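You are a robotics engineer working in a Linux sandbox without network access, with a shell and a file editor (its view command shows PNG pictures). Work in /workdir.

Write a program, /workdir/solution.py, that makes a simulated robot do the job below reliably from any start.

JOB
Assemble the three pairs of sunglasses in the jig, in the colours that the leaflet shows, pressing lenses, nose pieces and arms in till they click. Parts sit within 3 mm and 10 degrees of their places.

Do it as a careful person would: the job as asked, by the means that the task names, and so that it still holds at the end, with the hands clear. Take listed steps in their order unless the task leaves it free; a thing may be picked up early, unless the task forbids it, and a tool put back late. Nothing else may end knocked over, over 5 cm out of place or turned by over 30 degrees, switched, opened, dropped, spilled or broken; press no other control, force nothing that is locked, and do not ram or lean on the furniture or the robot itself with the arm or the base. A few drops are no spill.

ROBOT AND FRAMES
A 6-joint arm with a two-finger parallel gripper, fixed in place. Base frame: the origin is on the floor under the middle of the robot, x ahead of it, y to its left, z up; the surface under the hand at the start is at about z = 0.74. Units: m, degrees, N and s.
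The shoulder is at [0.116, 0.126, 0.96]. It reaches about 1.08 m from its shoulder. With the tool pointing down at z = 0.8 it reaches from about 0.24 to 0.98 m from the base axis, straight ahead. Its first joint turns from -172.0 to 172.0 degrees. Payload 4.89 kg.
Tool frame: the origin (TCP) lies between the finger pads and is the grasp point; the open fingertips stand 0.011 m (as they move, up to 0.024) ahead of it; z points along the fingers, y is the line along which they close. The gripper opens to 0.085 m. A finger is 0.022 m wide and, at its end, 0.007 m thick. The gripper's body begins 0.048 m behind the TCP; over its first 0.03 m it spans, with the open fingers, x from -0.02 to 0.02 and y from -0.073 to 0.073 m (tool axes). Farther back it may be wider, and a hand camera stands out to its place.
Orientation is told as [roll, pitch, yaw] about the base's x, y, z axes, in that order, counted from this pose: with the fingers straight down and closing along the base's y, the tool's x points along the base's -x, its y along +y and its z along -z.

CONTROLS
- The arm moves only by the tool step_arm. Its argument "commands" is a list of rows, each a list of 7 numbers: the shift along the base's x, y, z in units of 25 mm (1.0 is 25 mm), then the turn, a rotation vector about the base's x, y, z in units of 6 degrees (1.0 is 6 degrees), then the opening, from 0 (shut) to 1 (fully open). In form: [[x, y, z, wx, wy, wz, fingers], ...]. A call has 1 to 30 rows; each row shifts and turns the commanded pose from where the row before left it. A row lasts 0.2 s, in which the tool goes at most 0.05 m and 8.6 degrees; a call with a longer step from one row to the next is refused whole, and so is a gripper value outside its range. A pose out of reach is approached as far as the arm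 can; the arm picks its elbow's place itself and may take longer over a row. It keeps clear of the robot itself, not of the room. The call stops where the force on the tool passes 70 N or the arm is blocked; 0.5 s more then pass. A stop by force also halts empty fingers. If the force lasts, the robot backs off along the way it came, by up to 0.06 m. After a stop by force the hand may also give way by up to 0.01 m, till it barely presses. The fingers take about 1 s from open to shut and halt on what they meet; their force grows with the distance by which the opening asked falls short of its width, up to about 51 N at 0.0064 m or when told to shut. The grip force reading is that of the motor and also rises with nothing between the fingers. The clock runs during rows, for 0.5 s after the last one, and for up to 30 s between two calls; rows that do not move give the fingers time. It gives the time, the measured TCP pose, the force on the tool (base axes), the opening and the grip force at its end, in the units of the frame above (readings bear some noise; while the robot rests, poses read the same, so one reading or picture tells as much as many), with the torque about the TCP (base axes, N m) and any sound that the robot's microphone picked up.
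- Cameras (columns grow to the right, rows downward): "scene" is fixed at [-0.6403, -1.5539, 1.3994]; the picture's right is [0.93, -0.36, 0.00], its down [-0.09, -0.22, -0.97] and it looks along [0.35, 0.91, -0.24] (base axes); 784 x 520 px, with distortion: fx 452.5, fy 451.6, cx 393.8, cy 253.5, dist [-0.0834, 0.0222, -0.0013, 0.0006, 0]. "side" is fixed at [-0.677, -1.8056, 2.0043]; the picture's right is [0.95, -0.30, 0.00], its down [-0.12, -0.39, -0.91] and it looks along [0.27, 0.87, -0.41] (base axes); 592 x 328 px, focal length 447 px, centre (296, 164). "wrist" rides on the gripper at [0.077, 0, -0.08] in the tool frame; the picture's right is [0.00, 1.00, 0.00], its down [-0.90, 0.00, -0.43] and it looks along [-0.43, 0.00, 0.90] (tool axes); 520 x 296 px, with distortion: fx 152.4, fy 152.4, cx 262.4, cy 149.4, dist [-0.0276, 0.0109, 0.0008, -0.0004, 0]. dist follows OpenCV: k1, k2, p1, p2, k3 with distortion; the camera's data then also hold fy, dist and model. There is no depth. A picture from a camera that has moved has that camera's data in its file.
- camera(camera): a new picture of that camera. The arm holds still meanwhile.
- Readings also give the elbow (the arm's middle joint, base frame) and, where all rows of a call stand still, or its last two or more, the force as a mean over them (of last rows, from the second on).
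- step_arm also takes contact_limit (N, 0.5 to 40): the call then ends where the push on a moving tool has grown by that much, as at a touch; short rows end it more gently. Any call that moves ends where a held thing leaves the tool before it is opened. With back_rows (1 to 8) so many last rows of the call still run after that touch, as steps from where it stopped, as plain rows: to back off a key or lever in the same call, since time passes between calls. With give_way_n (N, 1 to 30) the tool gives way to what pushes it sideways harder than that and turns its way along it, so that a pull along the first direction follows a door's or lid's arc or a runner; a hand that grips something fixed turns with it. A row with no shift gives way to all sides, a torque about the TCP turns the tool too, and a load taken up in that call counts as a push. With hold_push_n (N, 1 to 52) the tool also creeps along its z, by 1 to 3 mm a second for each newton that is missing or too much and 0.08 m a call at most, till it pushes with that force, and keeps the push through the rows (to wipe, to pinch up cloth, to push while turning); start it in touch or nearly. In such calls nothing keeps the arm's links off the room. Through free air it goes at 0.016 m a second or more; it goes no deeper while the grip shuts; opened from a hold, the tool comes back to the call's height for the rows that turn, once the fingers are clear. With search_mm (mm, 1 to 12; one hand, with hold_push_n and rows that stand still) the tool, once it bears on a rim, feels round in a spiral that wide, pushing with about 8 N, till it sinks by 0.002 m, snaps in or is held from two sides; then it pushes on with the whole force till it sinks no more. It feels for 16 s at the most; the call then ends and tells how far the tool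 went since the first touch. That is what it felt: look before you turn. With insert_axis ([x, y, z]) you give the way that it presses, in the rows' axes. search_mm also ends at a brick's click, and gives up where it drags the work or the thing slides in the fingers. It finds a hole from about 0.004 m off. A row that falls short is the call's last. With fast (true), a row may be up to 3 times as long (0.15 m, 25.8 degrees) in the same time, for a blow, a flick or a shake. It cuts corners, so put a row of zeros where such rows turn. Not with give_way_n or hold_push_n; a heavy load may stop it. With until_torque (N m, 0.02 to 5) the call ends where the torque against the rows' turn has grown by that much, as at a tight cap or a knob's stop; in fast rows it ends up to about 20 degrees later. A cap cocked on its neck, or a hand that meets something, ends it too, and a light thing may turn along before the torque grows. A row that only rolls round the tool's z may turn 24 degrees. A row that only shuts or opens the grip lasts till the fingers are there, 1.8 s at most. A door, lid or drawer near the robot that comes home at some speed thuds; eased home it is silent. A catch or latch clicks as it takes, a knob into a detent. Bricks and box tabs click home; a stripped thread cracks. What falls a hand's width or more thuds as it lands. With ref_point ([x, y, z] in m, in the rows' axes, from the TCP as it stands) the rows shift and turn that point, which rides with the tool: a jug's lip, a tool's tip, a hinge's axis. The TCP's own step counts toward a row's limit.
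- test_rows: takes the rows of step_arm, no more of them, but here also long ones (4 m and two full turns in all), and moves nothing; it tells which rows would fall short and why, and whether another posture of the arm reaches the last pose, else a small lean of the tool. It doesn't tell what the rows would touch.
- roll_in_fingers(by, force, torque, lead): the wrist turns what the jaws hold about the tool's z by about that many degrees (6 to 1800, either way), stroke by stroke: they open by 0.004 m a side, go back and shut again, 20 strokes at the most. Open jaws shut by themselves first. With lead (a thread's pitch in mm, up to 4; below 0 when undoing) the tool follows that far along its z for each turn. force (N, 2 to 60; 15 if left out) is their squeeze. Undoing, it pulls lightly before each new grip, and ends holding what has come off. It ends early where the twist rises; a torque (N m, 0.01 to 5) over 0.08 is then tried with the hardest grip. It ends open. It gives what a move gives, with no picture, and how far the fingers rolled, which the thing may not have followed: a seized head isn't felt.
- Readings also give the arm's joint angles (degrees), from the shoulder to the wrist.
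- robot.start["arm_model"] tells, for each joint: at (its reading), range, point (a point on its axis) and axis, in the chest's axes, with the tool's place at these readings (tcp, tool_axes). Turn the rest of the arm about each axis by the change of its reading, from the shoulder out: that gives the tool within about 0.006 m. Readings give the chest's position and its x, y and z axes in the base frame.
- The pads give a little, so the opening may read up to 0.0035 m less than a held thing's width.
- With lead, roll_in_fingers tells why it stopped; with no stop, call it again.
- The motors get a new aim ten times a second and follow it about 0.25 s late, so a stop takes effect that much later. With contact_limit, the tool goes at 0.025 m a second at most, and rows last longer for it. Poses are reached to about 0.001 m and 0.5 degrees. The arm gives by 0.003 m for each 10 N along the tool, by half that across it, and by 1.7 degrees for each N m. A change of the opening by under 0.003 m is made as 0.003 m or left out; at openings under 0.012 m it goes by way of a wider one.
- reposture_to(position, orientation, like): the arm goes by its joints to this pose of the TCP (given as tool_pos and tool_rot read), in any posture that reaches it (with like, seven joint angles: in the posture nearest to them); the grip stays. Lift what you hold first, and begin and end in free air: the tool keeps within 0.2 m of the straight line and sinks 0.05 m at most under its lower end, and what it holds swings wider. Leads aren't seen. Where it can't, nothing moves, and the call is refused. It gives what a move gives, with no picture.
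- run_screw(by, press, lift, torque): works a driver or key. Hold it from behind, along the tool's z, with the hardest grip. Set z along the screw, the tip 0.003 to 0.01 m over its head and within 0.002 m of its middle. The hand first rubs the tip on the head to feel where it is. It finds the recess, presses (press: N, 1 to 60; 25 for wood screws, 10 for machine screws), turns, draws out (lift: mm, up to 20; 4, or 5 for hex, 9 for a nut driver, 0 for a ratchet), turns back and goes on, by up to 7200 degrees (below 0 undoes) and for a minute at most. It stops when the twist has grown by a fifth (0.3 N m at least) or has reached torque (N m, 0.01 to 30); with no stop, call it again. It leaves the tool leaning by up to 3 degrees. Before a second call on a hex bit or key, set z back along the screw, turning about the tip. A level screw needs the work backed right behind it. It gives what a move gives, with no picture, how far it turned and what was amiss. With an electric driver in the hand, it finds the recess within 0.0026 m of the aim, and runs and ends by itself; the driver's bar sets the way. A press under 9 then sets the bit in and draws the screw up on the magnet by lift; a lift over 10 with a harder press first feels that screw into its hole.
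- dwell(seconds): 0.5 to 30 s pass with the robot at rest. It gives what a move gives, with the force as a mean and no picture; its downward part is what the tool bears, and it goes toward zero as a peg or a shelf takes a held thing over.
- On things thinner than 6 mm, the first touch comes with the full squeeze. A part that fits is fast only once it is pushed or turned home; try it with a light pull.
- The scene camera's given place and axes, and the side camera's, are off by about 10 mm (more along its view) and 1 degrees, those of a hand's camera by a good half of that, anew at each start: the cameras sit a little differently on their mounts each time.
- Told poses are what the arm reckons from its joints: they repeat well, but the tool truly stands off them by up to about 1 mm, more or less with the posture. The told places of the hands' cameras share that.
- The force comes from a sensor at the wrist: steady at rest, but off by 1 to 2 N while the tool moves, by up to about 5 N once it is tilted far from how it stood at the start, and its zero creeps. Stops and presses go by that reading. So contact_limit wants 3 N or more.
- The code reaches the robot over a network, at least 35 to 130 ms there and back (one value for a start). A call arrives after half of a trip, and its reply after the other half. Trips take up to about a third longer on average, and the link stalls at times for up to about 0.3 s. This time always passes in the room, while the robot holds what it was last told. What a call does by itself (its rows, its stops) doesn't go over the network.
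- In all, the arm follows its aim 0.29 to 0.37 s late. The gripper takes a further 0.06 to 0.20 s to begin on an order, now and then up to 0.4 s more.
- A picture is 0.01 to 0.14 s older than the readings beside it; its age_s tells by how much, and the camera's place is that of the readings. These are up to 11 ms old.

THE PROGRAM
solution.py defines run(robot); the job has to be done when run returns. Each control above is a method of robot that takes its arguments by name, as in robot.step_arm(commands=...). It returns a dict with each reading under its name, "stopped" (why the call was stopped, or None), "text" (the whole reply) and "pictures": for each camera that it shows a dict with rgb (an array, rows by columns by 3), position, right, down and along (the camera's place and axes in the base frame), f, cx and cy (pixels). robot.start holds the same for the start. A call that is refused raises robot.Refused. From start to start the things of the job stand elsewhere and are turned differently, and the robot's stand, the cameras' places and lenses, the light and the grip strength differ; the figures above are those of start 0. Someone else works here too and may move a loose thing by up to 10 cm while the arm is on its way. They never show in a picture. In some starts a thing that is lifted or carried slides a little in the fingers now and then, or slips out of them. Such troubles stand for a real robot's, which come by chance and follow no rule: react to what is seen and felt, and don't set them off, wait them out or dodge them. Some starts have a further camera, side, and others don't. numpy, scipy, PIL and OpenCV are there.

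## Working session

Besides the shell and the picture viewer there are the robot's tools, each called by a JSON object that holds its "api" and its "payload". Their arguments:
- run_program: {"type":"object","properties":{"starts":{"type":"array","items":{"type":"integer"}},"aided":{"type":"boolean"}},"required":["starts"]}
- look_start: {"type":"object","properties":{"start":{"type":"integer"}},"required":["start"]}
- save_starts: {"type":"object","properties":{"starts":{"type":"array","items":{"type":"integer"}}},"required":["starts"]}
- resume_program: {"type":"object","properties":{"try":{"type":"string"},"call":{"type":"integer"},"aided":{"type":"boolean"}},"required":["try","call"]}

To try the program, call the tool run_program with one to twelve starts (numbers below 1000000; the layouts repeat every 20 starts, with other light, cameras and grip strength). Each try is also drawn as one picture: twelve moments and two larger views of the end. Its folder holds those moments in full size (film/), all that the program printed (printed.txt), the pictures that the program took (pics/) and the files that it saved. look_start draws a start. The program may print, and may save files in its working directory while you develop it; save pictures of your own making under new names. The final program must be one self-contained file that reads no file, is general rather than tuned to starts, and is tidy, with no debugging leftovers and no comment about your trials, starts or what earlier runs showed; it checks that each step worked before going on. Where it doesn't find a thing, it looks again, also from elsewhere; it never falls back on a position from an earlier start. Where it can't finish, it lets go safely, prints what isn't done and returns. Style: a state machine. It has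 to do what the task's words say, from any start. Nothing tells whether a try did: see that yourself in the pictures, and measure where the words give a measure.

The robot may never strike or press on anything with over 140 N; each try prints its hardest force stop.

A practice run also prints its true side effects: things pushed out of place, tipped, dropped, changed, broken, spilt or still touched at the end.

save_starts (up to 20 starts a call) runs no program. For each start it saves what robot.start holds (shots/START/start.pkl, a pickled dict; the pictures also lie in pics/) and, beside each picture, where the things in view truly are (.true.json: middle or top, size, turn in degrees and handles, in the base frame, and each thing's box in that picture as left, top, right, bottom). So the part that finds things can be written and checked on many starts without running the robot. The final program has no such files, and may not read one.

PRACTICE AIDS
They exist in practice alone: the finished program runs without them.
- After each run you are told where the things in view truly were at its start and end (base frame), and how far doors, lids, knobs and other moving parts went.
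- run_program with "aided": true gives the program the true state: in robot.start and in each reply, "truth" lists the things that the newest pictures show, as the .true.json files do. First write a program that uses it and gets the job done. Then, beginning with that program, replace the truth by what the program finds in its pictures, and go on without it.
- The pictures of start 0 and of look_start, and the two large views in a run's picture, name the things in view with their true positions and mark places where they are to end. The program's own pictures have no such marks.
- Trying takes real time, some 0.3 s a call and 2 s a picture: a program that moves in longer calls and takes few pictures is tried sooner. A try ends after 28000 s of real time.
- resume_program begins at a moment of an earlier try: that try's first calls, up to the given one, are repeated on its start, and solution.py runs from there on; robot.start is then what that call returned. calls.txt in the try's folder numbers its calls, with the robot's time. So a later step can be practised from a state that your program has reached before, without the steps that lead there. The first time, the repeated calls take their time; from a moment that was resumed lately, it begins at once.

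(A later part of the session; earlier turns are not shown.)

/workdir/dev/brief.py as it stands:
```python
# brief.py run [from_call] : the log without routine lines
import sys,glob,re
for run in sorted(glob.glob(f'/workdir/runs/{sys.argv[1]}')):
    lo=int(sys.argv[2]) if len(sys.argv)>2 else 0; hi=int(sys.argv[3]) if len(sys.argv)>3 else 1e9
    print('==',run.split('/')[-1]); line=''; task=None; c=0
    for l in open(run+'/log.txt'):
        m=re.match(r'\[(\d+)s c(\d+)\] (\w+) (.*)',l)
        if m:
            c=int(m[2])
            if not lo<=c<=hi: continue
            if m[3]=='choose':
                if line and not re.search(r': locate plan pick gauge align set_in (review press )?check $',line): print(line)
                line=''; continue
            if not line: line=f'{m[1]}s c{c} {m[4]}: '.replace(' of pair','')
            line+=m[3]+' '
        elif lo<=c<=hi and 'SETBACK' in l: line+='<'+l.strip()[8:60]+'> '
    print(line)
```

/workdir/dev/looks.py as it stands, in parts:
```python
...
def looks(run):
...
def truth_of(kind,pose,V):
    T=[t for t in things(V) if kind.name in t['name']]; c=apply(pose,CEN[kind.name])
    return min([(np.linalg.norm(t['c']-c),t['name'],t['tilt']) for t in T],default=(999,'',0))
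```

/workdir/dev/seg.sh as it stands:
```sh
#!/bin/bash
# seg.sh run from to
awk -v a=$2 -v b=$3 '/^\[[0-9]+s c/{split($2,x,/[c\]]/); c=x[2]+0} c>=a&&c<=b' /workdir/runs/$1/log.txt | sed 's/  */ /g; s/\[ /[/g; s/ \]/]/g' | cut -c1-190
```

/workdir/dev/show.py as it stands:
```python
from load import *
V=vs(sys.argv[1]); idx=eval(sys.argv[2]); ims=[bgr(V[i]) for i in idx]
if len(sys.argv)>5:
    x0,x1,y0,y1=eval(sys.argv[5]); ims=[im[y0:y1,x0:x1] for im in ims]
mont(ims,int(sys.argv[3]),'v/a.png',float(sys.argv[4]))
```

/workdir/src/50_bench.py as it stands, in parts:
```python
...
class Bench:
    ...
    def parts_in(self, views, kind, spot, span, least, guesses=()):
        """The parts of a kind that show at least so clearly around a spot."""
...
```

{"api": "run_program", "payload": {"starts": [20,22,38,39,21,23], "aided": true}}

```text
start 20: the program ran to its end; ended at 1408 s after 888 calls; force stops 0; side effects: none; picture: runs/036_start20/film.png
truly, at the start (base frame, m): black frame middle [0.517, 0.097, 0.747], turned -91.0 degrees; red frame middle [0.656, 0.114, 0.747], turned 25.0 degrees; white frame middle [0.851, 0.084, 0.747], turned 99.0 degrees; green lens middle [0.647, -0.308, 0.749], turned -90.0 degrees; green lens middle [0.702, -0.392, 0.763], turned -93.0 degrees; brown lens middle [0.616, -0.396, 0.763], turned -97.0 degrees; brown lens middle [0.785, -0.322, 0.763], turned -90.0 degrees; blue lens middle [0.708, -0.315, 0.763], turned -98.0 degrees; blue lens middle [0.789, -0.388, 0.763], turned -88.0 degrees; black arm middle [0.76, -0.511, 0.814], turned 0.0 degrees; black arm middle [0.64, -0.511, 0.814], turned 0.0 degrees; red arm middle [0.6, -0.511, 0.814], turned 0.0 degrees; red arm middle [0.72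, -0.511, 0.814], turned 0.0 degrees; white arm middle [0.68, -0.511, 0.814], turned 0.0 degrees; white arm middle [0.8, -0.511, 0.814], turned 0.0 degrees
truly, at the end (base frame, m): black frame middle [0.79, -0.121, 0.757], turned -90.0 degrees; red frame middle [0.704, -0.121, 0.757], turned -90.0 degrees; white frame middle [0.62, -0.12, 0.757], turned -90.0 degrees; green lens middle [0.79, -0.155, 0.754], turned -89.0 degrees; green lens middle [0.789, -0.087, 0.754], turned -91.0 degrees; brown lens middle [0.705, -0.087, 0.754], turned -91.0 degrees; brown lens middle [0.704, -0.155, 0.754], turned -91.0 degrees; blue lens middle [0.62, -0.086, 0.754], turned -90.0 degrees; blue lens middle [0.62, -0.154, 0.754], turned -90.0 degrees; nose piece middle [0.707, -0.121, 0.76], turned -89.0 degrees; nose piece middle [0.623, -0.12, 0.76], turned -90.0 degrees; nose piece middle [0.793, -0.121, 0.76], turned -88.0 degrees; black arm middle [0.79, -0.188, 0.823], turned -89.0 degrees; black arm middle [0.789, -0.054, 0.823], turned -89.0 degrees; red arm middle [0.705, -0.054, 0.823], turned -90.0 degrees; red arm middle [0.704, -0.187, 0.823], turned -91.0 degrees
All three pairs are assembled.

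start 22: the program ran to its end; ended at 1354 s after 886 calls; force stops 1, the hardest at 70 N; side effects: none; picture: runs/036_start22/film.png
truly, at the start (base frame, m): black frame middle [0.628, 0.308, 0.747], turned 70.0 degrees; red frame middle [0.541, 0.155, 0.747], turned -34.0 degrees; white frame middle [0.984, 0.244, 0.747], turned -95.0 degrees; green lens middle [0.609, -0.26, 0.762], turned -94.0 degrees; green lens middle [0.7, -0.337, 0.763], turned -90.0 degrees; brown lens middle [0.615, -0.327, 0.763], turned -85.0 degrees; brown lens middle [0.783, -0.26, 0.763], turned -86.0 degrees; blue lens middle [0.691, -0.264, 0.763], turned -98.0 degrees; blue lens middle [0.781, -0.34, 0.763], turned -93.0 degrees; nose piece middle [0.549, 0.062, 0.745], turned 158.0 degrees; nose piece middle [0.644, 0.138, 0.745], turned -162.0 degrees; black arm middle [0.76, -0.461, 0.814], turned 0.0 degrees; black arm middle [0.64, -0.461, 0.814], turned 0.0 degrees; red arm middle [0.6, -0.461, 0.814], turned 0.0 degrees; red arm middle [0.72, -0.461, 0.814], turned 0.0 degrees; white arm middle [0.68, -0.461, 0.814], turned 0.0 degrees
truly, at the end (base frame, m): black frame middle [0.79, -0.071, 0.757], turned -90.0 degrees; red frame middle [0.705, -0.071, 0.757], turned -90.0 degrees; white frame middle [0.619, -0.071, 0.757], turned -90.0 degrees; green lens middle [0.79, -0.105, 0.754], turned -92.0 degrees; green lens middle [0.79, -0.037, 0.754], turned -88.0 degrees; brown lens middle [0.704, -0.037, 0.754], turned -87.0 degrees; brown lens middle [0.705, -0.105, 0.754], turned -91.0 degrees; blue lens middle [0.619, -0.105, 0.754], turned -89.0 degrees; blue lens middle [0.62, -0.037, 0.754], turned -90.0 degrees; nose piece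 middle [0.622, -0.071, 0.76], turned -90.0 degrees; nose piece middle [0.707, -0.071, 0.76], turned -91.0 degrees; nose piece middle [0.792, -0.071, 0.76], turned -89.0 degrees; black arm middle [0.79, -0.138, 0.823], turned -90.0 degrees; black arm middle [0.79, -0.004, 0.823], turned -89.0 degrees; red arm middle [0.704, -0.004, 0.823], turned -90.0 degrees; red arm middle [0.705, -0.138, 0.823], turned -89.0 degrees
All three pairs are assembled.

start 38: the program ran to its end; ended at 1747 s after 1158 calls; force stops 1, the hardest at 70 N; side effects: none; picture: runs/036_start38/film.png
truly, at the start (base frame, m): black frame middle [0.617, 0.235, 0.747], turned -77.0 degrees; red frame middle [0.474, 0.212, 0.747], turned -35.0 degrees; white frame middle [0.745, 0.114, 0.747], turned -172.0 degrees; green lens middle [0.515, -0.223, 0.763], turned -90.0 degrees; green lens middle [0.6, -0.288, 0.763], turned -90.0 degrees; brown lens middle [0.511, -0.291, 0.763], turned -85.0 degrees; brown lens middle [0.685, -0.223, 0.763], turned -90.0 degrees; blue lens middle [0.574, -0.21, 0.757], turned -97.0 degrees; blue lens middle [0.685, -0.288, 0.763], turned -90.0 degrees; nose piece middle [0.513, 0.402, 0.745], turned 42.0 degrees; nose piece middle [0.469, -0.008, 0.745], turned 4.0 degrees; nose piece middle [0.655, 0.392, 0.745], turned 72.0 degrees; black arm middle [0.66, -0.411, 0.814], turned 0.0 degrees; black arm middle [0.54, -0.411, 0.814], turned 0.0 degrees; red arm middle [0.5, -0.411, 0.814], turned 0.0 degrees; red arm middle [0.62, -0.411, 0.814], turned 0.0 degrees
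truly, at the end (base frame, m): black frame middle [0.69, -0.021, 0.757], turned -91.0 degrees; red frame middle [0.605, -0.02, 0.757], turned -91.0 degrees; white frame middle [0.52, -0.02, 0.757], turned -91.0 degrees; green lens middle [0.689, -0.055, 0.754], turned -90.0 degrees; green lens middle [0.69, 0.013, 0.754], turned -90.0 degrees; brown lens middle [0.606, 0.014, 0.754], turned -91.0 degrees; brown lens middle [0.604, -0.054, 0.754], turned -90.0 degrees; blue lens middle [0.519, -0.054, 0.754], turned -91.0 degrees; blue lens middle [0.521, 0.014, 0.754], turned -89.0 degrees; nose piece middle [0.608, -0.021, 0.76], turned -90.0 degrees; nose piece middle [0.693, -0.021, 0.76], turned -91.0 degrees; nose piece middle [0.523, -0.02, 0.76], turned -91.0 degrees; black arm middle [0.689, -0.088, 0.823], turned -89.0 degrees; black arm middle [0.69, 0.046, 0.823], turned -91.0 degrees; red arm middle [0.606, 0.046, 0.823], turned -91.0 degrees; red arm middle [0.604, -0.087, 0.823], turned -90.0 degrees
nose piece of pair 3: there is no room to grip it
815s align nose piece of pair 2: it slipped out of the fingers
nose piece of pair 3: there is no room to grip it
nose piece of pair 3: there is no room to grip it
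nose piece of pair 3: there is no room to grip it
nose piece of pair 3: there is no room to grip it
nose piece of pair 3: there is no room to grip it
nose piece of pair 3: there is no room to grip it
nose piece of pair 3: there is no room to grip it
All three pairs are assembled.

start 39: the program ran to its end; ended at 1394 s after 940 calls; force stops 1, the hardest at 70 N; side effects: none; picture: runs/036_start39/film.png
truly, at the start (base frame, m): black frame middle [0.837, 0.405, 0.747], turned -74.0 degrees; red frame middle [0.622, 0.162, 0.747], turned 6.0 degrees; white frame middle [0.658, 0.09, 0.747], turned 180.0 degrees; green lens middle [0.673, -0.263, 0.763], turned -85.0 degrees; green lens middle [0.741, -0.346, 0.763], turned -81.0 degrees; brown lens middle [0.67, -0.341, 0.763], turned -96.0 degrees; brown lens middle [0.835, -0.273, 0.763], turned -90.0 degrees; blue lens middle [0.746, -0.277, 0.763], turned -85.0 degrees; blue lens middle [0.835, -0.338, 0.763], turned -90.0 degrees; nose piece middle [0.764, 0.246, 0.745], turned -117.0 degrees; nose piece middle [0.808, 0.287, 0.745], turned -167.0 degrees; black arm middle [0.81, -0.461, 0.814], turned 0.0 degrees; black arm middle [0.69, -0.461, 0.814], turned 0.0 degrees; red arm middle [0.65, -0.461, 0.814], turned 0.0 degrees; red arm middle [0.77, -0.461, 0.814], turned 0.0 degrees; white arm middle [0.73, -0.461, 0.814], turned 0.0 degrees
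truly, at the end (base frame, m): black frame middle [0.84, -0.071, 0.757], turned -90.0 degrees; red frame middle [0.755, -0.071, 0.757], turned -90.0 degrees; white frame middle [0.67, -0.07, 0.757], turned -91.0 degrees; green lens middle [0.84, -0.037, 0.754], turned -91.0 degrees; green lens middle [0.84, -0.105, 0.754], turned -90.0 degrees; brown lens middle [0.755, -0.105, 0.754], turned -90.0 degrees; brown lens middle [0.755, -0.037, 0.754], turned -90.0 degrees; blue lens middle [0.669, -0.104, 0.754], turned -91.0 degrees; blue lens middle [0.67, -0.036, 0.754], turned -91.0 degrees; nose piece middle [0.673, -0.071, 0.76], turned -90.0 degrees; nose piece middle [0.843, -0.071, 0.76], turned -89.0 degrees; nose piece middle [0.758, -0.07, 0.76], turned -91.0 degrees; black arm middle [0.84, -0.138, 0.823], turned -89.0 degrees; black arm middle [0.84, -0.004, 0.823], turned -89.0 degrees; red arm middle [0.756, -0.004, 0.823], turned -89.0 degrees; red arm middle [0.755, -0.138, 0.823], turned -89.0 degrees
All three pairs are assembled.

start 21: the program ran to its end; ended at 1764 s after 1242 calls; force stops 1, the hardest at 119 N; side effects: none; picture: runs/036_start21/film.png
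truly, at the start (base frame, m): black frame middle [0.696, 0.133, 0.747], turned -93.0 degrees; red frame middle [0.588, 0.257, 0.747], turned 52.0 degrees; white frame middle [0.924, 0.099, 0.747], turned 21.0 degrees; green lens middle [0.665, -0.273, 0.763], turned -90.0 degrees; green lens middle [0.75, -0.338, 0.763], turned -90.0 degrees; brown lens middle [0.658, -0.349, 0.763], turned -89.0 degrees; brown lens middle [0.83, -0.26, 0.762], turned -91.0 degrees; blue lens middle [0.75, -0.273, 0.763], turned -90.0 degrees; blue lens middle [0.835, -0.345, 0.763], turned -97.0 degrees; nose piece middle [0.78, 0.107, 0.745], turned -4.0 degrees; nose piece middle [0.577, 0.113, 0.745], turned 56.0 degrees; nose piece middle [0.794, 0.272, 0.745], turned 122.0 degrees; black arm middle [0.81, -0.461, 0.814], turned 0.0 degrees; black arm middle [0.69, -0.461, 0.814], turned 0.0 degrees; red arm middle [0.65, -0.461, 0.814], turned 0.0 degrees; red arm middle [0.77, -0.461, 0.814], turned 0.0 degrees
truly, at the end (base frame, m): black frame middle [0.84, -0.071, 0.757], turned -90.0 degrees; red frame middle [0.755, -0.071, 0.757], turned -89.0 degrees; white frame middle [0.669, -0.071, 0.757], turned -90.0 degrees; green lens middle [0.841, -0.037, 0.754], turned -90.0 degrees; green lens middle [0.84, -0.105, 0.754], turned -93.0 degrees; brown lens middle [0.756, -0.105, 0.754], turned -89.0 degrees; brown lens middle [0.755, -0.037, 0.754], turned -89.0 degrees; blue lens middle [0.669, -0.105, 0.754], turned -90.0 degrees; blue lens middle [0.669, -0.037, 0.754], turned -88.0 degrees; nose piece middle [0.843, -0.071, 0.76], turned -90.0 degrees; nose piece middle [0.758, -0.071, 0.76], turned -93.0 degrees; nose piece middle [0.672, -0.071, 0.76], turned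 -91.0 degrees; black arm middle [0.84, -0.138, 0.823], turned -90.0 degrees; black arm middle [0.841, -0.004, 0.823], turned -90.0 degrees; red arm middle [0.755, -0.004, 0.823], turned -90.0 degrees; red arm middle [0.756, -0.138, 0.823], turned -89.0 degrees
331s align red frame of pair 2: a move was stopped: stopped in row 11: the held thing left the tool; t
1033s align nose piece of pair 1: it slipped out of the fingers
1191s review nose piece of pair 1: it doesn't lie in its seat
1578s gauge white arm of pair 1: a move was stopped: stopped in row 1: the held thing left the tool; th
All three pairs are assembled.

start 23: the program ran to its end; ended at 2141 s after 1413 calls; force stops 1, the hardest at 70 N; side effects: none; picture: runs/036_start23/film.png
truly, at the start (base frame, m): black frame middle [0.442, 0.058, 0.747], turned 83.0 degrees; white frame middle [0.668, 0.241, 0.747], turned -104.0 degrees; green lens middle [0.517, -0.263, 0.763], turned -93.0 degrees; green lens middle [0.626, -0.346, 0.757], turned -85.0 degrees; blue lens middle [0.685, -0.338, 0.763], turned -90.0 degrees; nose piece middle [0.541, 0.162, 0.745], turned -157.0 degrees; nose piece middle [0.599, 0.08, 0.745], turned 55.0 degrees; black arm middle [0.66, -0.461, 0.814], turned 0.0 degrees; black arm middle [0.54, -0.461, 0.814], turned 0.0 degrees; red arm middle [0.5, -0.461, 0.814], turned 0.0 degrees; red arm middle [0.62, -0.461, 0.814], turned 0.0 degrees; white arm middle [0.58, -0.461, 0.814], turned 0.0 degrees; white arm middle [0.7, -0.461, 0.814], turned 0.0 degrees
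truly, at the end (base frame, m): black frame middle [0.69, -0.071, 0.757], turned -90.0 degrees; red frame middle [0.605, -0.071, 0.757], turned -89.0 degrees; white frame middle [0.519, -0.07, 0.757], turned -90.0 degrees; green lens middle [0.69, -0.037, 0.754], turned -90.0 degrees; green lens middle [0.69, -0.105, 0.754], turned -88.0 degrees; brown lens middle [0.605, -0.037, 0.754], turned -88.0 degrees; brown lens middle [0.606, -0.105, 0.754], turned -87.0 degrees; blue lens middle [0.519, -0.104, 0.754], turned -90.0 degrees; blue lens middle [0.52, -0.036, 0.754], turned -88.0 degrees; nose piece middle [0.693, -0.071, 0.76], turned -90.0 degrees; nose piece middle [0.522, -0.07, 0.76], turned -91.0 degrees; nose piece middle [0.608, -0.071, 0.76], turned -89.0 degrees; black arm middle [0.69, -0.138, 0.823], turned -89.0 degrees; black arm middle [0.69, -0.004, 0.823], turned -90.0 degrees; red arm middle [0.604, -0.004, 0.823], turned -89.0 degrees; red arm middle [0.606, -0.138, 0.823], turned -88.0 degrees
953s review nose piece of pair 2: it doesn't lie in its seat
970s locate nose piece of pair 2: it is no longer where it was
1034s locate nose piece of pair 2: it is no longer where it was
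nose piece of pair 2: it is not to be found
All three pairs are assembled.
```

```bash
cd /workdir; ls runs/036_start21; python dev/brief.py '036*' | cut -c1-260; grep -n -B8 -A3 "force on the tool\|stopped.*force" runs/036_start21/log.txt | sed 's/  */ /g' | cut -c1-200
```

```text
bench.pk
calls.txt
film
film.png
log.txt
pics
printed.txt
shots00.pk
shots01.pk
shots02.pk
shots03.pk
shots04.pk
solution.py
states.pk
== 036_start20
0s c0 : survey calibrate take_stock read_leaflet 
631s c404 green lens 3: locate plan pick gauge set_aside 
1398s c881 white arm 1: inspect finish 
== 036_start21
0s c0 : survey calibrate take_stock read_leaflet 
303s c210 red frame 2: locate plan pick gauge align <a move was stopped: stopped in row 11: the held thin> recover 
333s c230 red frame 2: search 
673s c479 brown lens 2: locate plan pick gauge set_aside 
771s c539 brown lens 2: locate plan pick gauge set_aside 
1002s c708 nose piece 1: locate plan pick gauge align <it slipped out of the fingers> recover 
1036s c730 nose piece 1: search 
1055s c745 nose piece 1: locate plan pick gauge align set_in review <it doesn't lie in its seat> recover 
1547s c1113 white arm 1: locate plan pick gauge <a move was stopped: stopped in row 1: the held thing> recover 
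1581s c1130 white arm 1: search 
1601s c1145 white arm 1: locate plan pick gauge set_aside 
1643s c1166 white arm 1: locate plan pick gauge set_aside 
1755s c1235 white arm 1: inspect finish 
== 036_start22
0s c0 : survey calibrate take_stock read_leaflet 
434s c287 brown lens 2: locate plan pick gauge align set_in review nudge review press check 
555s c370 brown lens 2: locate plan pick gauge set_aside 
659s c437 blue lens 1: locate plan pick gauge set_aside 
752s c497 green lens 3: locate plan pick gauge set_aside 
1345s c879 white arm 1: inspect finish 
== 036_start23
0s c0 : survey calibrate take_stock read_leaflet 
540s c366 brown lens 2: locate plan pick gauge set_aside 
635s c428 green lens 3: locate plan pick gauge set_aside 
740s c497 brown lens 2: locate plan pick gauge set_aside 
890s c599 nose piece 2: locate plan pick gauge align set_in review <it doesn't lie in its seat> recover 
956s c647 nose piece 2: locate <it is no longer where it was> recover 
974s c658 nose piece 2: search 
1021s c691 nose piece 2: locate <it is no longer where it was> recover 
1038s c702 nose piece 2: search 
1552s c1020 nose piece 2: search 
2132s c1406 white arm 1: inspect finish 
== 036_start38
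0s c0 : survey calibrate take_stock read_leaflet 
671s c453 blue lens 1: locate plan pick gauge set_aside 
766s c515 nose piece 3: locate plan put_off 
777s c524 nose piece 2: locate plan pick gauge align <it slipped out of the fingers> recover 
818s c546 nose piece 2: search 
1025s c691 nose piece 3: locate plan rake 
1056s c706 nose piece 3: locate plan put_off 
1069s c716 nose piece 3: locate plan rake 
1100s c731 nose piece 3: locate plan put_off 
1119s c742 nose piece 3: locate plan rake 
1147s c757 nose piece 3: locate plan put_off 
1164s c768 nose piece 3: locate plan rake 
1199s c783 nose piece 3: locate plan pick gauge set_aside 
1737s c1151 white arm 1: inspect finish 
== 036_start39
0s c0 : survey calibrate take_stock read_leaflet 
652s c453 green lens 3: locate plan pick gauge set_aside 
747s c514 green lens 3: locate plan pick gauge set_aside 
1385s c933 white arm 1: inspect finish 
421- feel True [678.4 -70.8 790.1] y1.0 t0.2 [-0.2 -0.1 0.9] miss [ 1.5 -0.4 6.8]
422- push (5, 12) None [678.4 -70.8 790.1] y1.0 t0.2 peak [-1.5 0.1 6.2] miss [ 1.5 -0.4 6.8] 
423- feel True [676. -70.5 790. ] y1.0 t0.2 [ 0.5 -0.2 0. ] miss [-0.9 -0.1 6.7]
424- push (5, 12) None [675.9 -70.5 790. ] y1.0 t0.2 peak [-1. 0.1 6.9] miss [-1. -0.1 6.7] 
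425- feel True [677.6 -68.7 790.6] y1.0 t0.2 [-0.5 -0.4 0.7] miss [0.7 1.7 7.3]
426- push (5, 12) None [677.6 -68.7 790.6] y1.0 t0.2 peak [-1.4 -0.1 5.8] miss [0.7 1.7 7.3] 
427- feel True [676.1 -71.6 787.3] y1.0 t0.2 [ 0.7 -0.5 1. ] miss [-0.8 -1.2 4. ]
428- push (5, 12) None [676.1 -71.6 787. ] y0.7 t0.5 peak [-0.3 0.3 7.7] miss [-0.9 -1.3 3.6] 
429: !! stopped in row 1: the force on the tool passed its limit at 119 N (the readings are from a [675.4 -71. 788.2] y0.9 t0.3 [-1.8 0. 4. ] 0.0
430- push (21.0, np.float64(4.244580245816769)) None [676.7 -71.3 788.2] y0.9 t0.4 peak [-1. 1.1 21.2] miss [-0.2 -1. 4.8] 
431-[1180s c862] review nose piece of pair 1
432- SETBACK it doesn't lie in its seat
```

```bash
cd /workdir && dev/seg.sh 036_start21 708 935 | cut -c1-170
```

```text
[1002s c708] check nose piece of pair 2
[1002s c708] choose nose piece of pair 2
[1002s c708] locate nose piece of pair 1
 look #155 nose piece [793.6 271.5 744.8] 24 
 [3.8 3.7 3.6] q0.88 [788.1 267.8 740.2] y122.4 t0.2 | true-est [-0. 0.4 0.3] y122.0 t0
[1013s c717] plan nose piece of pair 1
 grip [-0. -4. 27.] y90.0 t0.0 12.4 23.4 2.8 True False take [791.4 270. 767.1] y-147.6 t0.2
[1013s c717] pick nose piece of pair 1
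 fit pick nose #156 q0.87 [788. 267.8 740.2] y122.4 t0.2 d[-0.1 0. 0.] r[0. 0. 0.] | true-est [0.1 0.4 0.3] y122.0 t0
 feel False [790.8 270.6 768.1] y-147.8 t0.3 [-0.3 0.2 1.3] miss [110.2 341.3 -11.4]
 grip 0.0 -> 12.5 48.8N [790.8 270.6 768.1] y-147.8 t0.3 [0. 0.1 1.5]
[1026s c724] gauge nose piece of pair 1
 fit sight_held nose #157 q0.66 [786.7 268.3 767.] y122.5 t0.2 d[-0.4 -0.1 -0.] r[0. -0.1 0.1] | true-est [0.4 -0.1 0.5] y122.0 t0
[1026s c725] align nose piece of pair 1
 SETBACK it slipped out of the fingers
[1033s c728] recover nose piece of pair 1
[1036s c730] choose nose piece of pair 1
[1036s c730] search nose piece of pair 1
 look #159 nose piece [675.6 -69.9 740.4] 130 
 [8.4 8.5 8.7] q0.70 [667.2 -69.1 755.5] y-67.5 t0.1 | true-est [0.3 1.8 -2.] y-66.0 t18
 look #162 nose piece [661.1 -71.7 760.] 24 
 [5.2 5.1 5.3] q0.65 [667.2 -69. 755.] y-69.1 t0.3 | true-est [0.3 1.5 -1.5] y-66.0 t18
[1055s c745] choose nose piece of pair 1
[1055s c745] locate nose piece of pair 1
 look #165 nose piece [661. -71.4 759.5] 24 
 [5.2 5.1 5.3] q0.69 [667.2 -68.9 755.6] y-68.1 t0.0 | true-est [0.3 1.5 -2.1] y-66.0 t18
[1070s c754] plan nose piece of pair 1
 grip [-0. -4. 27.] y90.0 t0.0 12.4 23.4 2.8 True False take [663.5 -70.4 782.6] y21.9 t0.0
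[1070s c754] pick nose piece of pair 1
 fit pick nose #166 q0.78 [667.2 -69.3 755.6] y-68.1 t0.0 d[-0. -0.4 0.] r[-0. -0. -0.1] | true-est [0.3 1.9 -2.1] y-66.0 t18
 feel False [663.5 -70.2 783.] y22.1 t0.2 [0.5 -0.9 0.3] miss [-17.2 0.3 3.5]
 grip 0.0 -> 12.8 48.8N [663.5 -70.2 783.3] y22.1 t0.2 [0.6 -1.5 1.]
[1082s c761] gauge nose piece of pair 1
 fit sight_held nose #167 q0.65 [667. -69.6 783.6] y-68.5 t0.0 d[0.1 -0.6 -0.] r[0. 0. -0.4] | true-est [0.5 1.2 -2.1] y-67.0 t19
[1082s c762] align nose piece of pair 1
 fit align frame #168 q0.53 [670.4 -70.9 751.1] y-89.9 t0.0 d[-0.3 -0.3 0.] r[0. 0. -0.] | true-est [-0.4 -0.1 -0.6] y-90.0 t0
[1085s c765] set_in nose piece of pair 1
 feel True [677.2 -69.7 790.6] y1.0 t0.2 [0.6 -0.4 0.6] miss [0.3 0.7 7.3]
 push (5, 12) None [676.9 -69.6 790.6] y1.0 t0.2 peak [-1.5 0. 7.9] miss [0. 0.8 7.3] 
 feel True [676.7 -70.7 790.1] y1.0 t0.2 [0.9 -0.4 1.1] miss [-0.2 -0.3 6.8]
 push (5, 12) None [676.6 -70.8 790.1] y1.0 t0.2 peak [2. -0.3 7.5] miss [-0.3 -0.4 6.8] 
 feel True [677.9 -70.3 790.5] y1.0 t0.2 [0.4 -0.1 0.6] miss [1. 0.1 7.2]
 push (5, 12) None [678. -70.3 790.5] y1.0 t0.2 peak [-0.7 0.4 6.4] miss [1.1 0.1 7.2] 
 feel True [676.3 -69.8 790.3] y1.0 t0.2 [0.4 -0.8 0.6] miss [-0.6 0.6 7.]
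 push (5, 12) None [676.3 -69.9 790.3] y1.0 t0.2 peak [-1.1 -0.3 8.] miss [-0.6 0.5 7.] 
 feel True [677.3 -70.3 790.3] y1.0 t0.2 [0.5 -0.2 0.9] miss [0.4 0.1 7.]
 push (5, 12) None [677.3 -70.3 790.3] y1.0 t0.2 peak [-0.4 0.1 6.1] miss [0.4 0.1 7.] 
 feel True [676.4 -70.2 790.1] y1.0 t0.2 [0.7 -1. 0.6] miss [-0.5 0.2 6.8]
 push (5, 12) None [676.5 -70.2 790.1] y1.0 t0.2 peak [-1. 0.1 7.8] miss [-0.4 0.2 6.8] 
 feel True [676.5 -70.2 790.2] y1.0 t0.2 [0. -0.5 0.4] miss [-0.4 0.2 6.9]
 push (5, 12) None [676.5 -70.2 790.2] y1.0 t0.2 peak [1. -0.5 7.2] miss [-0.4 0.2 6.9] 
 feel True [677.4 -70.4 790.1] y1.0 t0.2 [0.8 -0.9 0.3] miss [0.5 -0. 6.8]
 push (5, 12) None [677.2 -70.5 790.1] y1.0 t0.2 peak [-0.9 -0.1 7.9] miss [0.3 -0.1 6.8] 
 feel True [678.4 -70.8 790.1] y1.0 t0.2 [-0.2 -0.1 0.9] miss [1.5 -0.4 6.8]
 push (5, 12) None [678.4 -70.8 790.1] y1.0 t0.2 peak [-1.5 0.1 6.2] miss [1.5 -0.4 6.8] 
 feel True [676. -70.5 790.] y1.0 t0.2 [0.5 -0.2 0.] miss [-0.9 -0.1 6.7]
 push (5, 12) None [675.9 -70.5 790.] y1.0 t0.2 peak [-1. 0.1 6.9] miss [-1. -0.1 6.7] 
 feel True [677.6 -68.7 790.6] y1.0 t0.2 [-0.5 -0.4 0.7] miss [0.7 1.7 7.3]
 push (5, 12) None [677.6 -68.7 790.6] y1.0 t0.2 peak [-1.4 -0.1 5.8] miss [0.7 1.7 7.3] 
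 feel True [676.1 -71.6 787.3] y1.0 t0.2 [0.7 -0.5 1.] miss [-0.8 -1.2 4.]
 push (5, 12) None [676.1 -71.6 787.] y0.7 t0.5 peak [-0.3 0.3 7.7] miss [-0.9 -1.3 3.6] 
 !! stopped in row 1: the force on the tool passed its limit at 119 N (the readings are from a [675.4 -71. 788.2] y0.9 t0.3 [-1.8 0. 4.] 0.0
 push (21.0, np.float64(4.244580245816769)) None [676.7 -71.3 788.2] y0.9 t0.4 peak [-1. 1.1 21.2] miss [-0.2 -1. 4.8] 
[1180s c862] review nose piece of pair 1
 SETBACK it doesn't lie in its seat
[1191s c872] recover nose piece of pair 1
[1194s c874] choose nose piece of pair 1
[1194s c874] locate nose piece of pair 1
 look #174 nose piece [675.1 -66.5 760.8] 24 
 [5.2 5.1 5.3] q0.78 [680.5 -69.5 755.6] y-119.7 t0.1 | true-est [-0.4 0. -0.1] y-120.0 t0
[1204s c883] plan nose piece of pair 1
 grip [-0. -4. 27.] y90.0 t0.0 12.4 23.4 2.8 True False take [677. -67.5 782.6] y-29.7 t0.1
[1204s c883] pick nose piece of pair 1
 fit pick nose #175 q0.80 [680. -69.4 755.6] y-119.8 t0.1 d[-0.4 0. 0.] r[-0. -0. -0.1] | true-est [0. -0. -0.1] y-120.0 t0
 feel False [677. -67.2 782.8] y-29.5 t0.4 [0.4 -0.5 1.5] miss [-3.5 3.7 3.3]
 grip 0.0 -> 12.5 48.9N [676.4 -68.3 782.8] y-29.5 t0.4 [0.2 -0.6 1.]
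[1217s c890] gauge nose piece of pair 1
 fit sight_held nose #176 q0.67 [680.4 -69.9 783.4] y-120.9 t0.1 d[0.7 -0.2 -0.] r[0. 0. -1.1] | true-est [-0.4 -0.7 -0.9] y-119.0 t0
[1217s c891] align nose piece of pair 1
 fit align frame #177 q0.57 [670.2 -70.4 751.1] y-90.5 t0.0 d[-0.2 0.6 0.] r[0. 0. -0.6] | true-est [-0.2 0.4 -0.6] y-90.0 t0
[1219s c894] set_in nose piece of pair 1
 feel True [676.1 -70.9 786.6] y1.2 t0.3 [0.9 -0.6 0.5] miss [0.4 -0.2 3.8]
 push (5, 12) None [675.9 -71.1 784.] y1.2 t0.3 peak [-1.3 -0.5 7.8] miss [0.2 -0.4 1.2] 
 push (21.0, np.float64(1.7993910238840045)) None [675.3 -71. 783.4] y1.2 t0.3 peak [-1.3 0.2 22.5] miss [-0.4 -0.3 0.6] 
[1238s c913] review nose piece of pair 1
 lies #180 [-0. -0.4] -2.2 | true-est [-0.1 0.5 0.1] y-92.0 t5
[1248s c922] press nose piece of pair 1
 grip 0.0 -> 0.0 37.0N [693.7 -94.5 815.7] y-59.8 t19.9 [0.4 -0.7 -1.4]
 feel True [680. -70.2 789.5] y-0.6 t0.3 [0.6 0. 1.3] miss [-0.2 0.1 10.]
 !! heard: snap [679.7 -69.9 788.2] y-0.6 t0.4 [-3.4 1.8 25.7] 0.0
 push (36, 5, ()) None [679.7 -69.9 788.4] y-0.6 t0.3 peak [-3.4 1.8 25.7] miss [-0.5 0.4 8.9] 
[1265s c934] check nose piece of pair 1
[1265s c934] choose nose piece of pair 1
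[1265s c934] locate red arm of pair 2
 look #182 arm [649.1 -461. 813.3] 24 
 red [8.1 3. 2.6] q1.05 [649.6 -451.2 745.4] y-178.1 t90.0 | true-est [0.3 0.4 0.5] y0.0 t2
```

```bash
cd /workdir && dev/seg.sh 036_start23 599 705 | cut -c1-170 | grep -v "look.* 130$" | head -70; dev/seg.sh 036_start23 1020 1120 | cut -c1-170 | grep -v "look.* 130$" | head -40
```

```text
[890s c599] check nose piece of pair 3
[890s c599] choose nose piece of pair 3
[890s c599] locate nose piece of pair 2
 look #132 nose piece [598.3 79.8 744.6] 24 
 [6.3 6.5 6.2] q0.70 [593. 83.5 740.2] y55.2 t0.2 | true-est [0.3 0.4 0.3] y55.0 t0
[901s c608] plan nose piece of pair 2
 grip [-0. -4. 27.] y90.0 t0.0 12.4 23.4 2.8 True False take [596.2 81.3 767.1] y145.2 t0.2
[901s c608] pick nose piece of pair 2
 fit pick nose #133 q0.63 [592.9 83.5 740.2] y55.2 t0.2 d[-0. -0.1 0.] r[0. -0. -0.1] | true-est [0.3 0.5 0.3] y55.0 t0
 feel False [596.4 81.4 767.4] y145.3 t0.2 [0.1 0.2 0.6] miss [-18.6 151. -11.6]
 grip 0.0 -> 12.3 46.9N [596.4 81.4 767.5] y145.3 t0.2 [0. 0.1 0.9]
[918s c616] gauge nose piece of pair 2
 fit sight_held nose #134 q0.44 [592.8 83.4 768.2] y55.2 t0.2 d[-0. -0.4 0.] r[-0. 0. 0.] | true-est [-0.6 0.6 0.3] y55.0 t0
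[918s c617] align nose piece of pair 2
 fit align frame #135 q0.42 [604.6 -69.9 750.6] y-89.9 t0.0 d[-0.4 -0.4 0.] r[0. 0. 0.3] | true-est [0.4 -0.1 -0.1] y-90.0 t0
[926s c621] set_in nose piece of pair 2
 feel True [610.9 -70.4 783.7] y0.2 t0.8 [-0.4 -0.3 0.2] miss [0.4 -0.2 1.3]
 push (5, 12) None [610.7 -70.5 783.7] y0.2 t0.8 peak [-0.7 -0.1 5.4] miss [0.2 -0.3 1.3] 
 push (21.0, np.float64(1.871124038099174)) None [610.1 -69.8 783.] y0.2 t0.6 peak [-4. 1.3 26.8] miss [-0.5 0.4 0.6] 
[943s c636] review nose piece of pair 2
 SETBACK it doesn't lie in its seat
[953s c645] recover nose piece of pair 2
[956s c647] choose nose piece of pair 2
[956s c647] locate nose piece of pair 2
 look #141 nose piece [607.5 -69.5 761.1] 24
 SETBACK it is no longer where it was
[970s c656] recover nose piece of pair 2
[974s c658] choose nose piece of pair 2
[974s c658] search nose piece of pair 2
 look #143 nose piece [607.5 -69.5 761.1] 130 
 [8.7 8.8 9.] q0.64 [711.9 -20.8 755.8] y-19.8 t36.2 | true-est [-20.2 -43.3 -1.6] y-89.0 t0 
 [9.1 9.3 9.4] q0.61 [712.4 -119.7 755.] y-162.1 t35.8 | true-est [-20.9 43.7 -0.7] y-89.0 t0 
 [9.3 9.2 9.3] q0.60 [614.4 -71.4 760.6] y-96.1 t16.0 | true-est [0.2 -0.3 -2.5] y-95.0 t5
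 look #146 nose piece [712.4 -26.4 761.5] 24
 look #149 nose piece [713. -114. 760.6] 24
 look #152 nose piece [607.2 -69.7 763.6] 24 
 [5.5 5.5 5.5] q0.63 [614.3 -70.4 755.4] y-96.6 t0.1 | true-est [-0.3 -0.4 1.1] y-95.0 t5
[1021s c691] choose nose piece of pair 2
[1021s c691] locate nose piece of pair 2
 look #155 nose piece [607.7 -69.6 759.9] 24
 SETBACK it is no longer where it was
[1034s c700] recover nose piece of pair 2
[1038s c702] choose nose piece of pair 2
[1038s c702] search nose piece of pair 2
 look #157 nose piece [607.7 -69.6 759.9] 130 
 [9.9 9.9 10.] q0.64 [707.3 -19.7 761.8] y20.5 t46.0 | true-est [-20.8 -44.1 -2.4] y-89.0 t0 
 [9.9 9.7 9.8] q0.60 [614.3 -71.3 760.6] y-95.1 t13.8 | true-est [0.3 -0.2 -2.8] y-95.0 t5 
 [9.9 10.2 10.4] q0.57 [712.5 -117.7 755.3] y-164.2 t35.8 | true-est [-21.2 41.7 -1.] y-89.0 t0
 look #160 nose piece [712.7 -25.6 762.6] 24
 look #163 nose piece [607.1 -69.8 763.9] 24
 look #166 nose piece [713.3 -112. 760.9] 24
 look #167 nose piece [625.1 -29.8 740.1] 130 
 [9.7 9.6 9.5] q0.60 [549.1 -47.1 758.6] y172.1 t72.1 | true-est [61.3 -29.2 -1.8] y-95.0 t5
 look #170 nose piece [545.6 -41.1 762.7] 24
 look #200 nose piece [625.1 -29.8 740.1] 130 
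 [9.1 8.9 8.9] q0.63 [614.2 -71.8 760.7] y-93.3 t18.4 | true-est [0.1 0. -3.2] y-95.0 t5
 look #203 nose piece [607.2 -70.1 764.3] 24
 look #209 nose piece [795.1 -29.9 740.1] 130 
 [9.9 10.2 9.7] q0.61 [716.1 -106.8 757.8] y176.7 t80.2 | true-est [-20.1 30.4 -1.1] y-89.0 t0 
 [7.2 7.2 7.1] q0.55 [716.2 -38.3 759.6] y-177.6 t82.7 | true-est [-19.4 -38.5 -0.9] y-89.0 t0
 look #212 nose piece [712. -100.7 761.] 24
 look #215 nose piece [711.4 -31.9 760.9] 24
 cpu 75
[1552s c1020] choose nose piece of pair 2
[1552s c1020] search nose piece of pair 2
 look #261 nose piece [607.7 -69.6 759.9] 130 
 [7.9 7.8 7.9] q0.54 [609.2 -67.3 760.7] y-77.8 t56.5 | true-est [-0.6 0.4 -7.2] y-95.0 t5
 look #264 nose piece [607.9 -70.3 768.] 24 
 [4.6 4.5 4.5] q0.63 [614.3 -69.8 755.4] y-94.8 t0.1 | true-est [-0.3 -0.8 1.1] y-95.0 t5
 look #267 nose piece [455.1 -29.7 740.1] 130 
 [9.1 9.2 9.3] q0.49 [505.7 -69.5 753.5] y88.7 t27.5 | true-est [97.2 -0.2 0.2] y-95.0 t5
 look #270 nose piece [509.5 -69.8 760.6] 24
 look #271 nose piece [795.1 -29.9 740.1] 130 
 [10.2 10.4 10.6] q0.48 [732.2 -112.6 750.8] y-179.1 t59.0 | true-est [-36.2 35.9 6.2] y-89.0 t0
 look #274 nose piece [728.2 -106.3 753.8] 24
 look #275 nose piece [605.2 130.2 740.1] 130 
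 [7.2 7.4 7.2] q0.68 [544.2 155.3 740.1] y-155.7 t0.0 | true-est [-0.3 0.3 0.4] y-157.0 t0
 look #278 nose piece [541.4 161.3 744.6] 24 
 [5.4 5.4 5.2] q0.66 [544.1 155.8 740.1] y-157.8 t0.1 | true-est [-0.5 -0.3 0.3] y-157.0 t0
 cpu 12
[1633s c1075] choose nose piece of pair 2
[1633s c1075] locate nose piece of pair 2
 look #281 nose piece [607.6 -69.2 759.9] 24 
 [4.6 4.5 4.5] q0.63 [614.3 -70.5 755.5] y-97.7 t0.2 | true-est [-0.3 -0.5 1.] y-95.0 t5
[1645s c1084] plan nose piece of pair 2
 grip [-0. -4. 27.] y90.0 t0.0 12.4 23.4 2.8 True False take [610.2 -69.9 782.5] y-7.7 t0.2
[1645s c1084] pick nose piece of pair 2
 fit pick nose #282 q0.54 [614.4 -70.5 755.5] y-97.4 t0.2 d[0.1 -0.1 0.] r[0. -0. 0.3] | true-est [-0.5 -0.4 1.] y-95.0 t5
 feel False [610.2 -69.8 783.4] y-7.5 t0.1 [-0.5 0. 0.3] miss [-4.4 0.1 4.4]
 grip 0.0 -> 12.3 46.8N [610.2 -69.8 783.5] y-7.5 t0.1 [-0.3 0.6 0.6]
[1659s c1091] gauge nose piece of pair 2
 fit sight_held nose #283 q0.39 [614.7 -69.8 783.1] y-97.6 t0.2 d[0. 0.5 -0.] r[-0. -0. -0.2] | true-est [-0.8 -1.2 0.4] y-98.0 t4
[1659s c1092] align nose piece of pair 2
 fit align frame #284 q0.42 [603.9 -70.4 750.6] y-89.9 t0.0 d[-0.6 -0.4 0.] r[0. 0. -0.] | true-est [0.1 0.4 -0.1] y-90.0 t0
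[1661s c1095] set_in nose piece of pair 2
 feel True [610.4 -70.5 784.] y0.3 t0.4 [0.3 0.8 0.8] miss [0.5 0.4 0.9]
 push (5, 12) None [610.3 -70.6 784.] y0.4 t0.3 peak [0.4 0.2 7.5] miss [0.4 0.3 0.9] 
 push (21.0, np.float64(1.5016383441795598)) None [610.2 -70.8 783.4] y0.3 t0.3 peak [-0.5 3. 22.2] miss [0.3 0.1 0.3] 
[1678s c1110] review nose piece of pair 2
 lies #287 [0.1 -0.2] -0.4 | true-est [-0. -0.4 -0.] y-91.0 t5
[1689s c1120] press nose piece of pair 2
 grip 0.0 -> 0.0 33.0N [631.5 -95.7 809.3] y-59.7 t20.1 [-0.3 -0.4 -0.3]
 feel True [613.7 -69.8 789.3] y0.2 t0.2 [-0.2 0.8 0.4] miss [-0.2 0.5 10.3]
```

```bash
cd /workdir && dev/seg.sh 036_start38 515 523 | cut -c1-170;  dev/seg.sh 036_start38 691 800 | cut -c1-170 | grep -v "choose\|plan\|locate"; grep edge runs/036_start38/log.txt
```

```text
[766s c515] check blue lens of pair 1
[766s c515] choose blue lens of pair 1
[766s c515] locate nose piece of pair 3
 look #120 nose piece [468.6 -7.6 743.9] 24 
 [4.9 4.9 4.9] q0.88 [468.2 -1.1 739.2] y4.4 t0.3 | true-est [0.3 0.1 1.2] y4.0 t0
[1025s c691] check nose piece of pair 1
 look #157 nose piece [468.7 -7.7 743.8] 24 
 [4.3 4.4 4.2] q0.83 [468.2 -1.2 739.3] y4.6 t0.5 | true-est [0.2 0.2 1.2] y4.0 t0
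[1037s c700] rake nose piece of pair 3
 grip 0.0 -> 0.0 31.8N [496.1 7.7 813.3] y20.0 t20.0 [-0.8 0.1 0.5]
 feel True [470.9 -1.4 772.8] y-89.9 t0.3 [-0.5 0.3 0.5] miss [-228.7 17.7 -5.7]
 look #160 nose piece [461.7 4.3 743.8] 24 
 [4.6 4.7 4.7] q0.88 [461.5 12.3 739.6] y4.0 t0.4 | true-est [1. -0.3 0.8] y4.0 t0
[1069s c716] put_off nose piece of pair 3
 look #163 nose piece [462. 5.6 744.2] 24 
 [5.4 5.5 5.4] q0.90 [461.5 12. 739.5] y4.3 t0.1 | true-est [0.9 -0. 1.] y4.0 t0
[1083s c725] rake nose piece of pair 3
 grip 0.0 -> 0.0 29.8N [481.6 -19.6 812.9] y-59.8 t19.9 [0.1 -0.3 0.1]
 feel True [464.2 11.8 772.6] y-134.9 t0.1 [-0.4 -0.1 0.3] miss [-235.4 30.8 -5.9]
 look #166 nose piece [462. 19.4 744.] 24 
 [5.7 5.6 5.4] q0.79 [462.7 28.8 739.3] y5.0 t0.3 | true-est [0.7 0.1 1.3] y4.0 t0
[1119s c742] put_off nose piece of pair 3
 look #169 nose piece [463.2 22.2 743.7] 24 
 [5.4 5.5 5.5] q0.87 [462.7 29.2 739.6] y4.6 t0.1 | true-est [0.8 -0.2 0.9] y4.0 t0
[1132s c751] rake nose piece of pair 3
 grip 0.0 -> 0.0 33.1N [461.9 -11.7 793.] y-100.0 t20.0 [-0.2 -0.7 -0.2]
 feel True [462.1 32.1 772.5] y-134.7 t0.2 [-0.7 -0.1 0.2] miss [-237.4 51.1 -6.]
 look #172 nose piece [463.2 36.6 744.1] 24 
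 [5.2 5.3 5.2] q0.90 [463.8 46.3 739.6] y4.7 t0.1 | true-est [0.6 -0.4 0.9] y5.0 t0
[1164s c768] put_off nose piece of pair 3
 look #175 nose piece [464.4 39.7 744.1] 24 
 [5.1 5.2 4.9] q0.80 [463.9 46.3 739.1] y5.5 t0.3 | true-est [0.4 -0.3 1.4] y5.0 t0
[1179s c777] rake nose piece of pair 3
 grip 0.0 -> 0.0 27.1N [493.5 55.1 793.5] y20.2 t19.7 [-0.5 0.3 0.7]
 feel True [462.9 48.1 772.5] y-135.0 t0.4 [0. 0.1 0.4] miss [-236.9 67.2 -6.]
 look #178 nose piece [457.5 51.8 743.6] 24 
 [5. 5.1 5.1] q0.88 [457.8 57.4 739.6] y3.6 t0.1 | true-est [0.7 -0.4 0.9] y4.0 t0
 grip [-0. 1. 26.9] y-90.0 t12.0 12.4 17.4 17.3 False False take [457.8 58.5 766.5] y-86.4 t12.1
[1214s c793] pick nose piece of pair 3
 fit pick nose #179 q0.91 [457.5 57.5 739.6] y3.6 t0.1 d[-0.4 0.1 0.] r[0. 0. -0.] | true-est [1.1 -0.5 0.9] y4.0 t0
 feel False [456.5 58.4 766.5] y-86.4 t12.0 [-0.6 0.1 0.2] miss [-242.7 72.4 -11.5]
 grip 0.0 -> 12.4 40.9N [456.5 58.3 766.5] y-86.4 t11.9 [-0.6 0.1 0.3]
[1227s c800] gauge nose piece of pair 3
[1227s c800] set_aside nose piece of pair 3
 feel True [616.7 199.4 766.5] y-0.1 t11.5 [-0.7 -0.7 0.2] miss [-82.2 218.4 -15.]
   edge 629.9213780881474 [931.4   5.1 872.2] y5.1 t60.0 [ 599.3 -255.3  739.4] y-0.1 t0.0 [604.4 -20.1 739.4] y-0.1 t0.0
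```

```bash
cd /workdir && cat > dev/q.py <<'E'
# q.py kind runs : best quality in close looks, true vs phantom
from looks import *
for run in sys.argv[2:]:
  tr,ph=[],[]
  for b,k,spot,span,views in looks(run):
    if not k.name.startswith(sys.argv[1]) or span>50: continue
    for p in b.parts_in(views,k,spot,span,0.3):
        e=truth_of(k,p.pose,views)[0]
        (tr if e<4 else ph).append((round(float(p.quality),2),views[-1].n,int(e)))
  print(run,'true',[t[0] for t in sorted(tr)[:8]],'phantom',sorted(ph)[::-1][:4])
E
(python dev/q.py nose 036_start2{0,1,2,3} 036_start3{8,9} 030_start9 > /tmp/a.txt & python dev/q.py nose 030_start1{1,2,3} 033_start1{4,5,6,7} > /tmp/b.txt; wait); cat /tmp/a.txt /tmp/b.txt; python dev/show.py 036_start23 "[130,131,132,139,140,141]" 3 5 "(222,302,115,185)"
```

```text
036_start20 true [0.82, 0.84, 0.86, 0.87, 0.88, 0.89] phantom [(0.48, 43, 106), (0.44, 55, 165), (0.43, 55, 117), (0.42, 55, 141)]
036_start21 true [0.65, 0.69, 0.88, 0.88, 0.89, 0.89, 0.91, 0.92] phantom [(0.54, 50, 96), (0.53, 174, 7), (0.5, 165, 31), (0.5, 57, 89)]
036_start22 true [0.84, 0.84, 0.85, 0.86, 0.88, 0.88] phantom []
036_start23 true [0.6, 0.62, 0.63, 0.63, 0.66, 0.67, 0.68, 0.68] phantom [(0.51, 155, 6), (0.47, 141, 6), (0.43, 203, 13), (0.43, 170, 85)]
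036_start38 true [0.71, 0.79, 0.8, 0.8, 0.81, 0.83, 0.83, 0.84] phantom [(0.47, 160, 21), (0.45, 169, 22), (0.44, 36, 239), (0.43, 133, 62)]
036_start39 true [0.78, 0.78, 0.79, 0.8, 0.81, 0.81] phantom [(0.47, 59, 233), (0.46, 59, 226), (0.46, 51, 184), (0.46, 51, 162)]
030_start9 true [0.82, 0.82, 0.83, 0.84, 0.86, 0.87] phantom [(0.45, 85, 57), (0.43, 85, 50), (0.38, 85, 79)]
030_start11 true [0.67, 0.84, 0.84, 0.85, 0.86, 0.86, 0.86, 0.87] phantom [(0.4, 47, 99), (0.36, 47, 73), (0.34, 47, 53)]
030_start12 true [0.85, 0.85, 0.85, 0.87, 0.88, 0.88] phantom [(0.41, 115, 34), (0.37, 50, 33), (0.33, 50, 34), (0.32, 121, 31)]
030_start13 true [0.44, 0.54, 0.57, 0.67, 0.68, 0.68, 0.69, 0.7] phantom [(0.5, 243, 50), (0.48, 215, 51), (0.47, 175, 44), (0.44, 212, 42)]
033_start14 true [0.64, 0.67, 0.71] phantom [(0.38, 49, 97), (0.38, 46, 139), (0.37, 46, 159), (0.35, 49, 105)]
033_start15 true [0.8, 0.85, 0.85] phantom [(0.86, 296, 999), (0.85, 302, 999), (0.81, 311, 999), (0.4, 49, 179)]
033_start16 true [0.79, 0.81, 0.82, 0.82, 0.82, 0.83, 0.83, 0.83] phantom [(0.46, 311, 25), (0.46, 292, 79), (0.41, 308, 26), (0.4, 308, 25)]
033_start17 true [0.55, 0.87, 0.88, 0.88, 0.89, 0.89, 0.9] phantom [(0.42, 524, 21), (0.38, 524, 24), (0.36, 524, 39)]
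```

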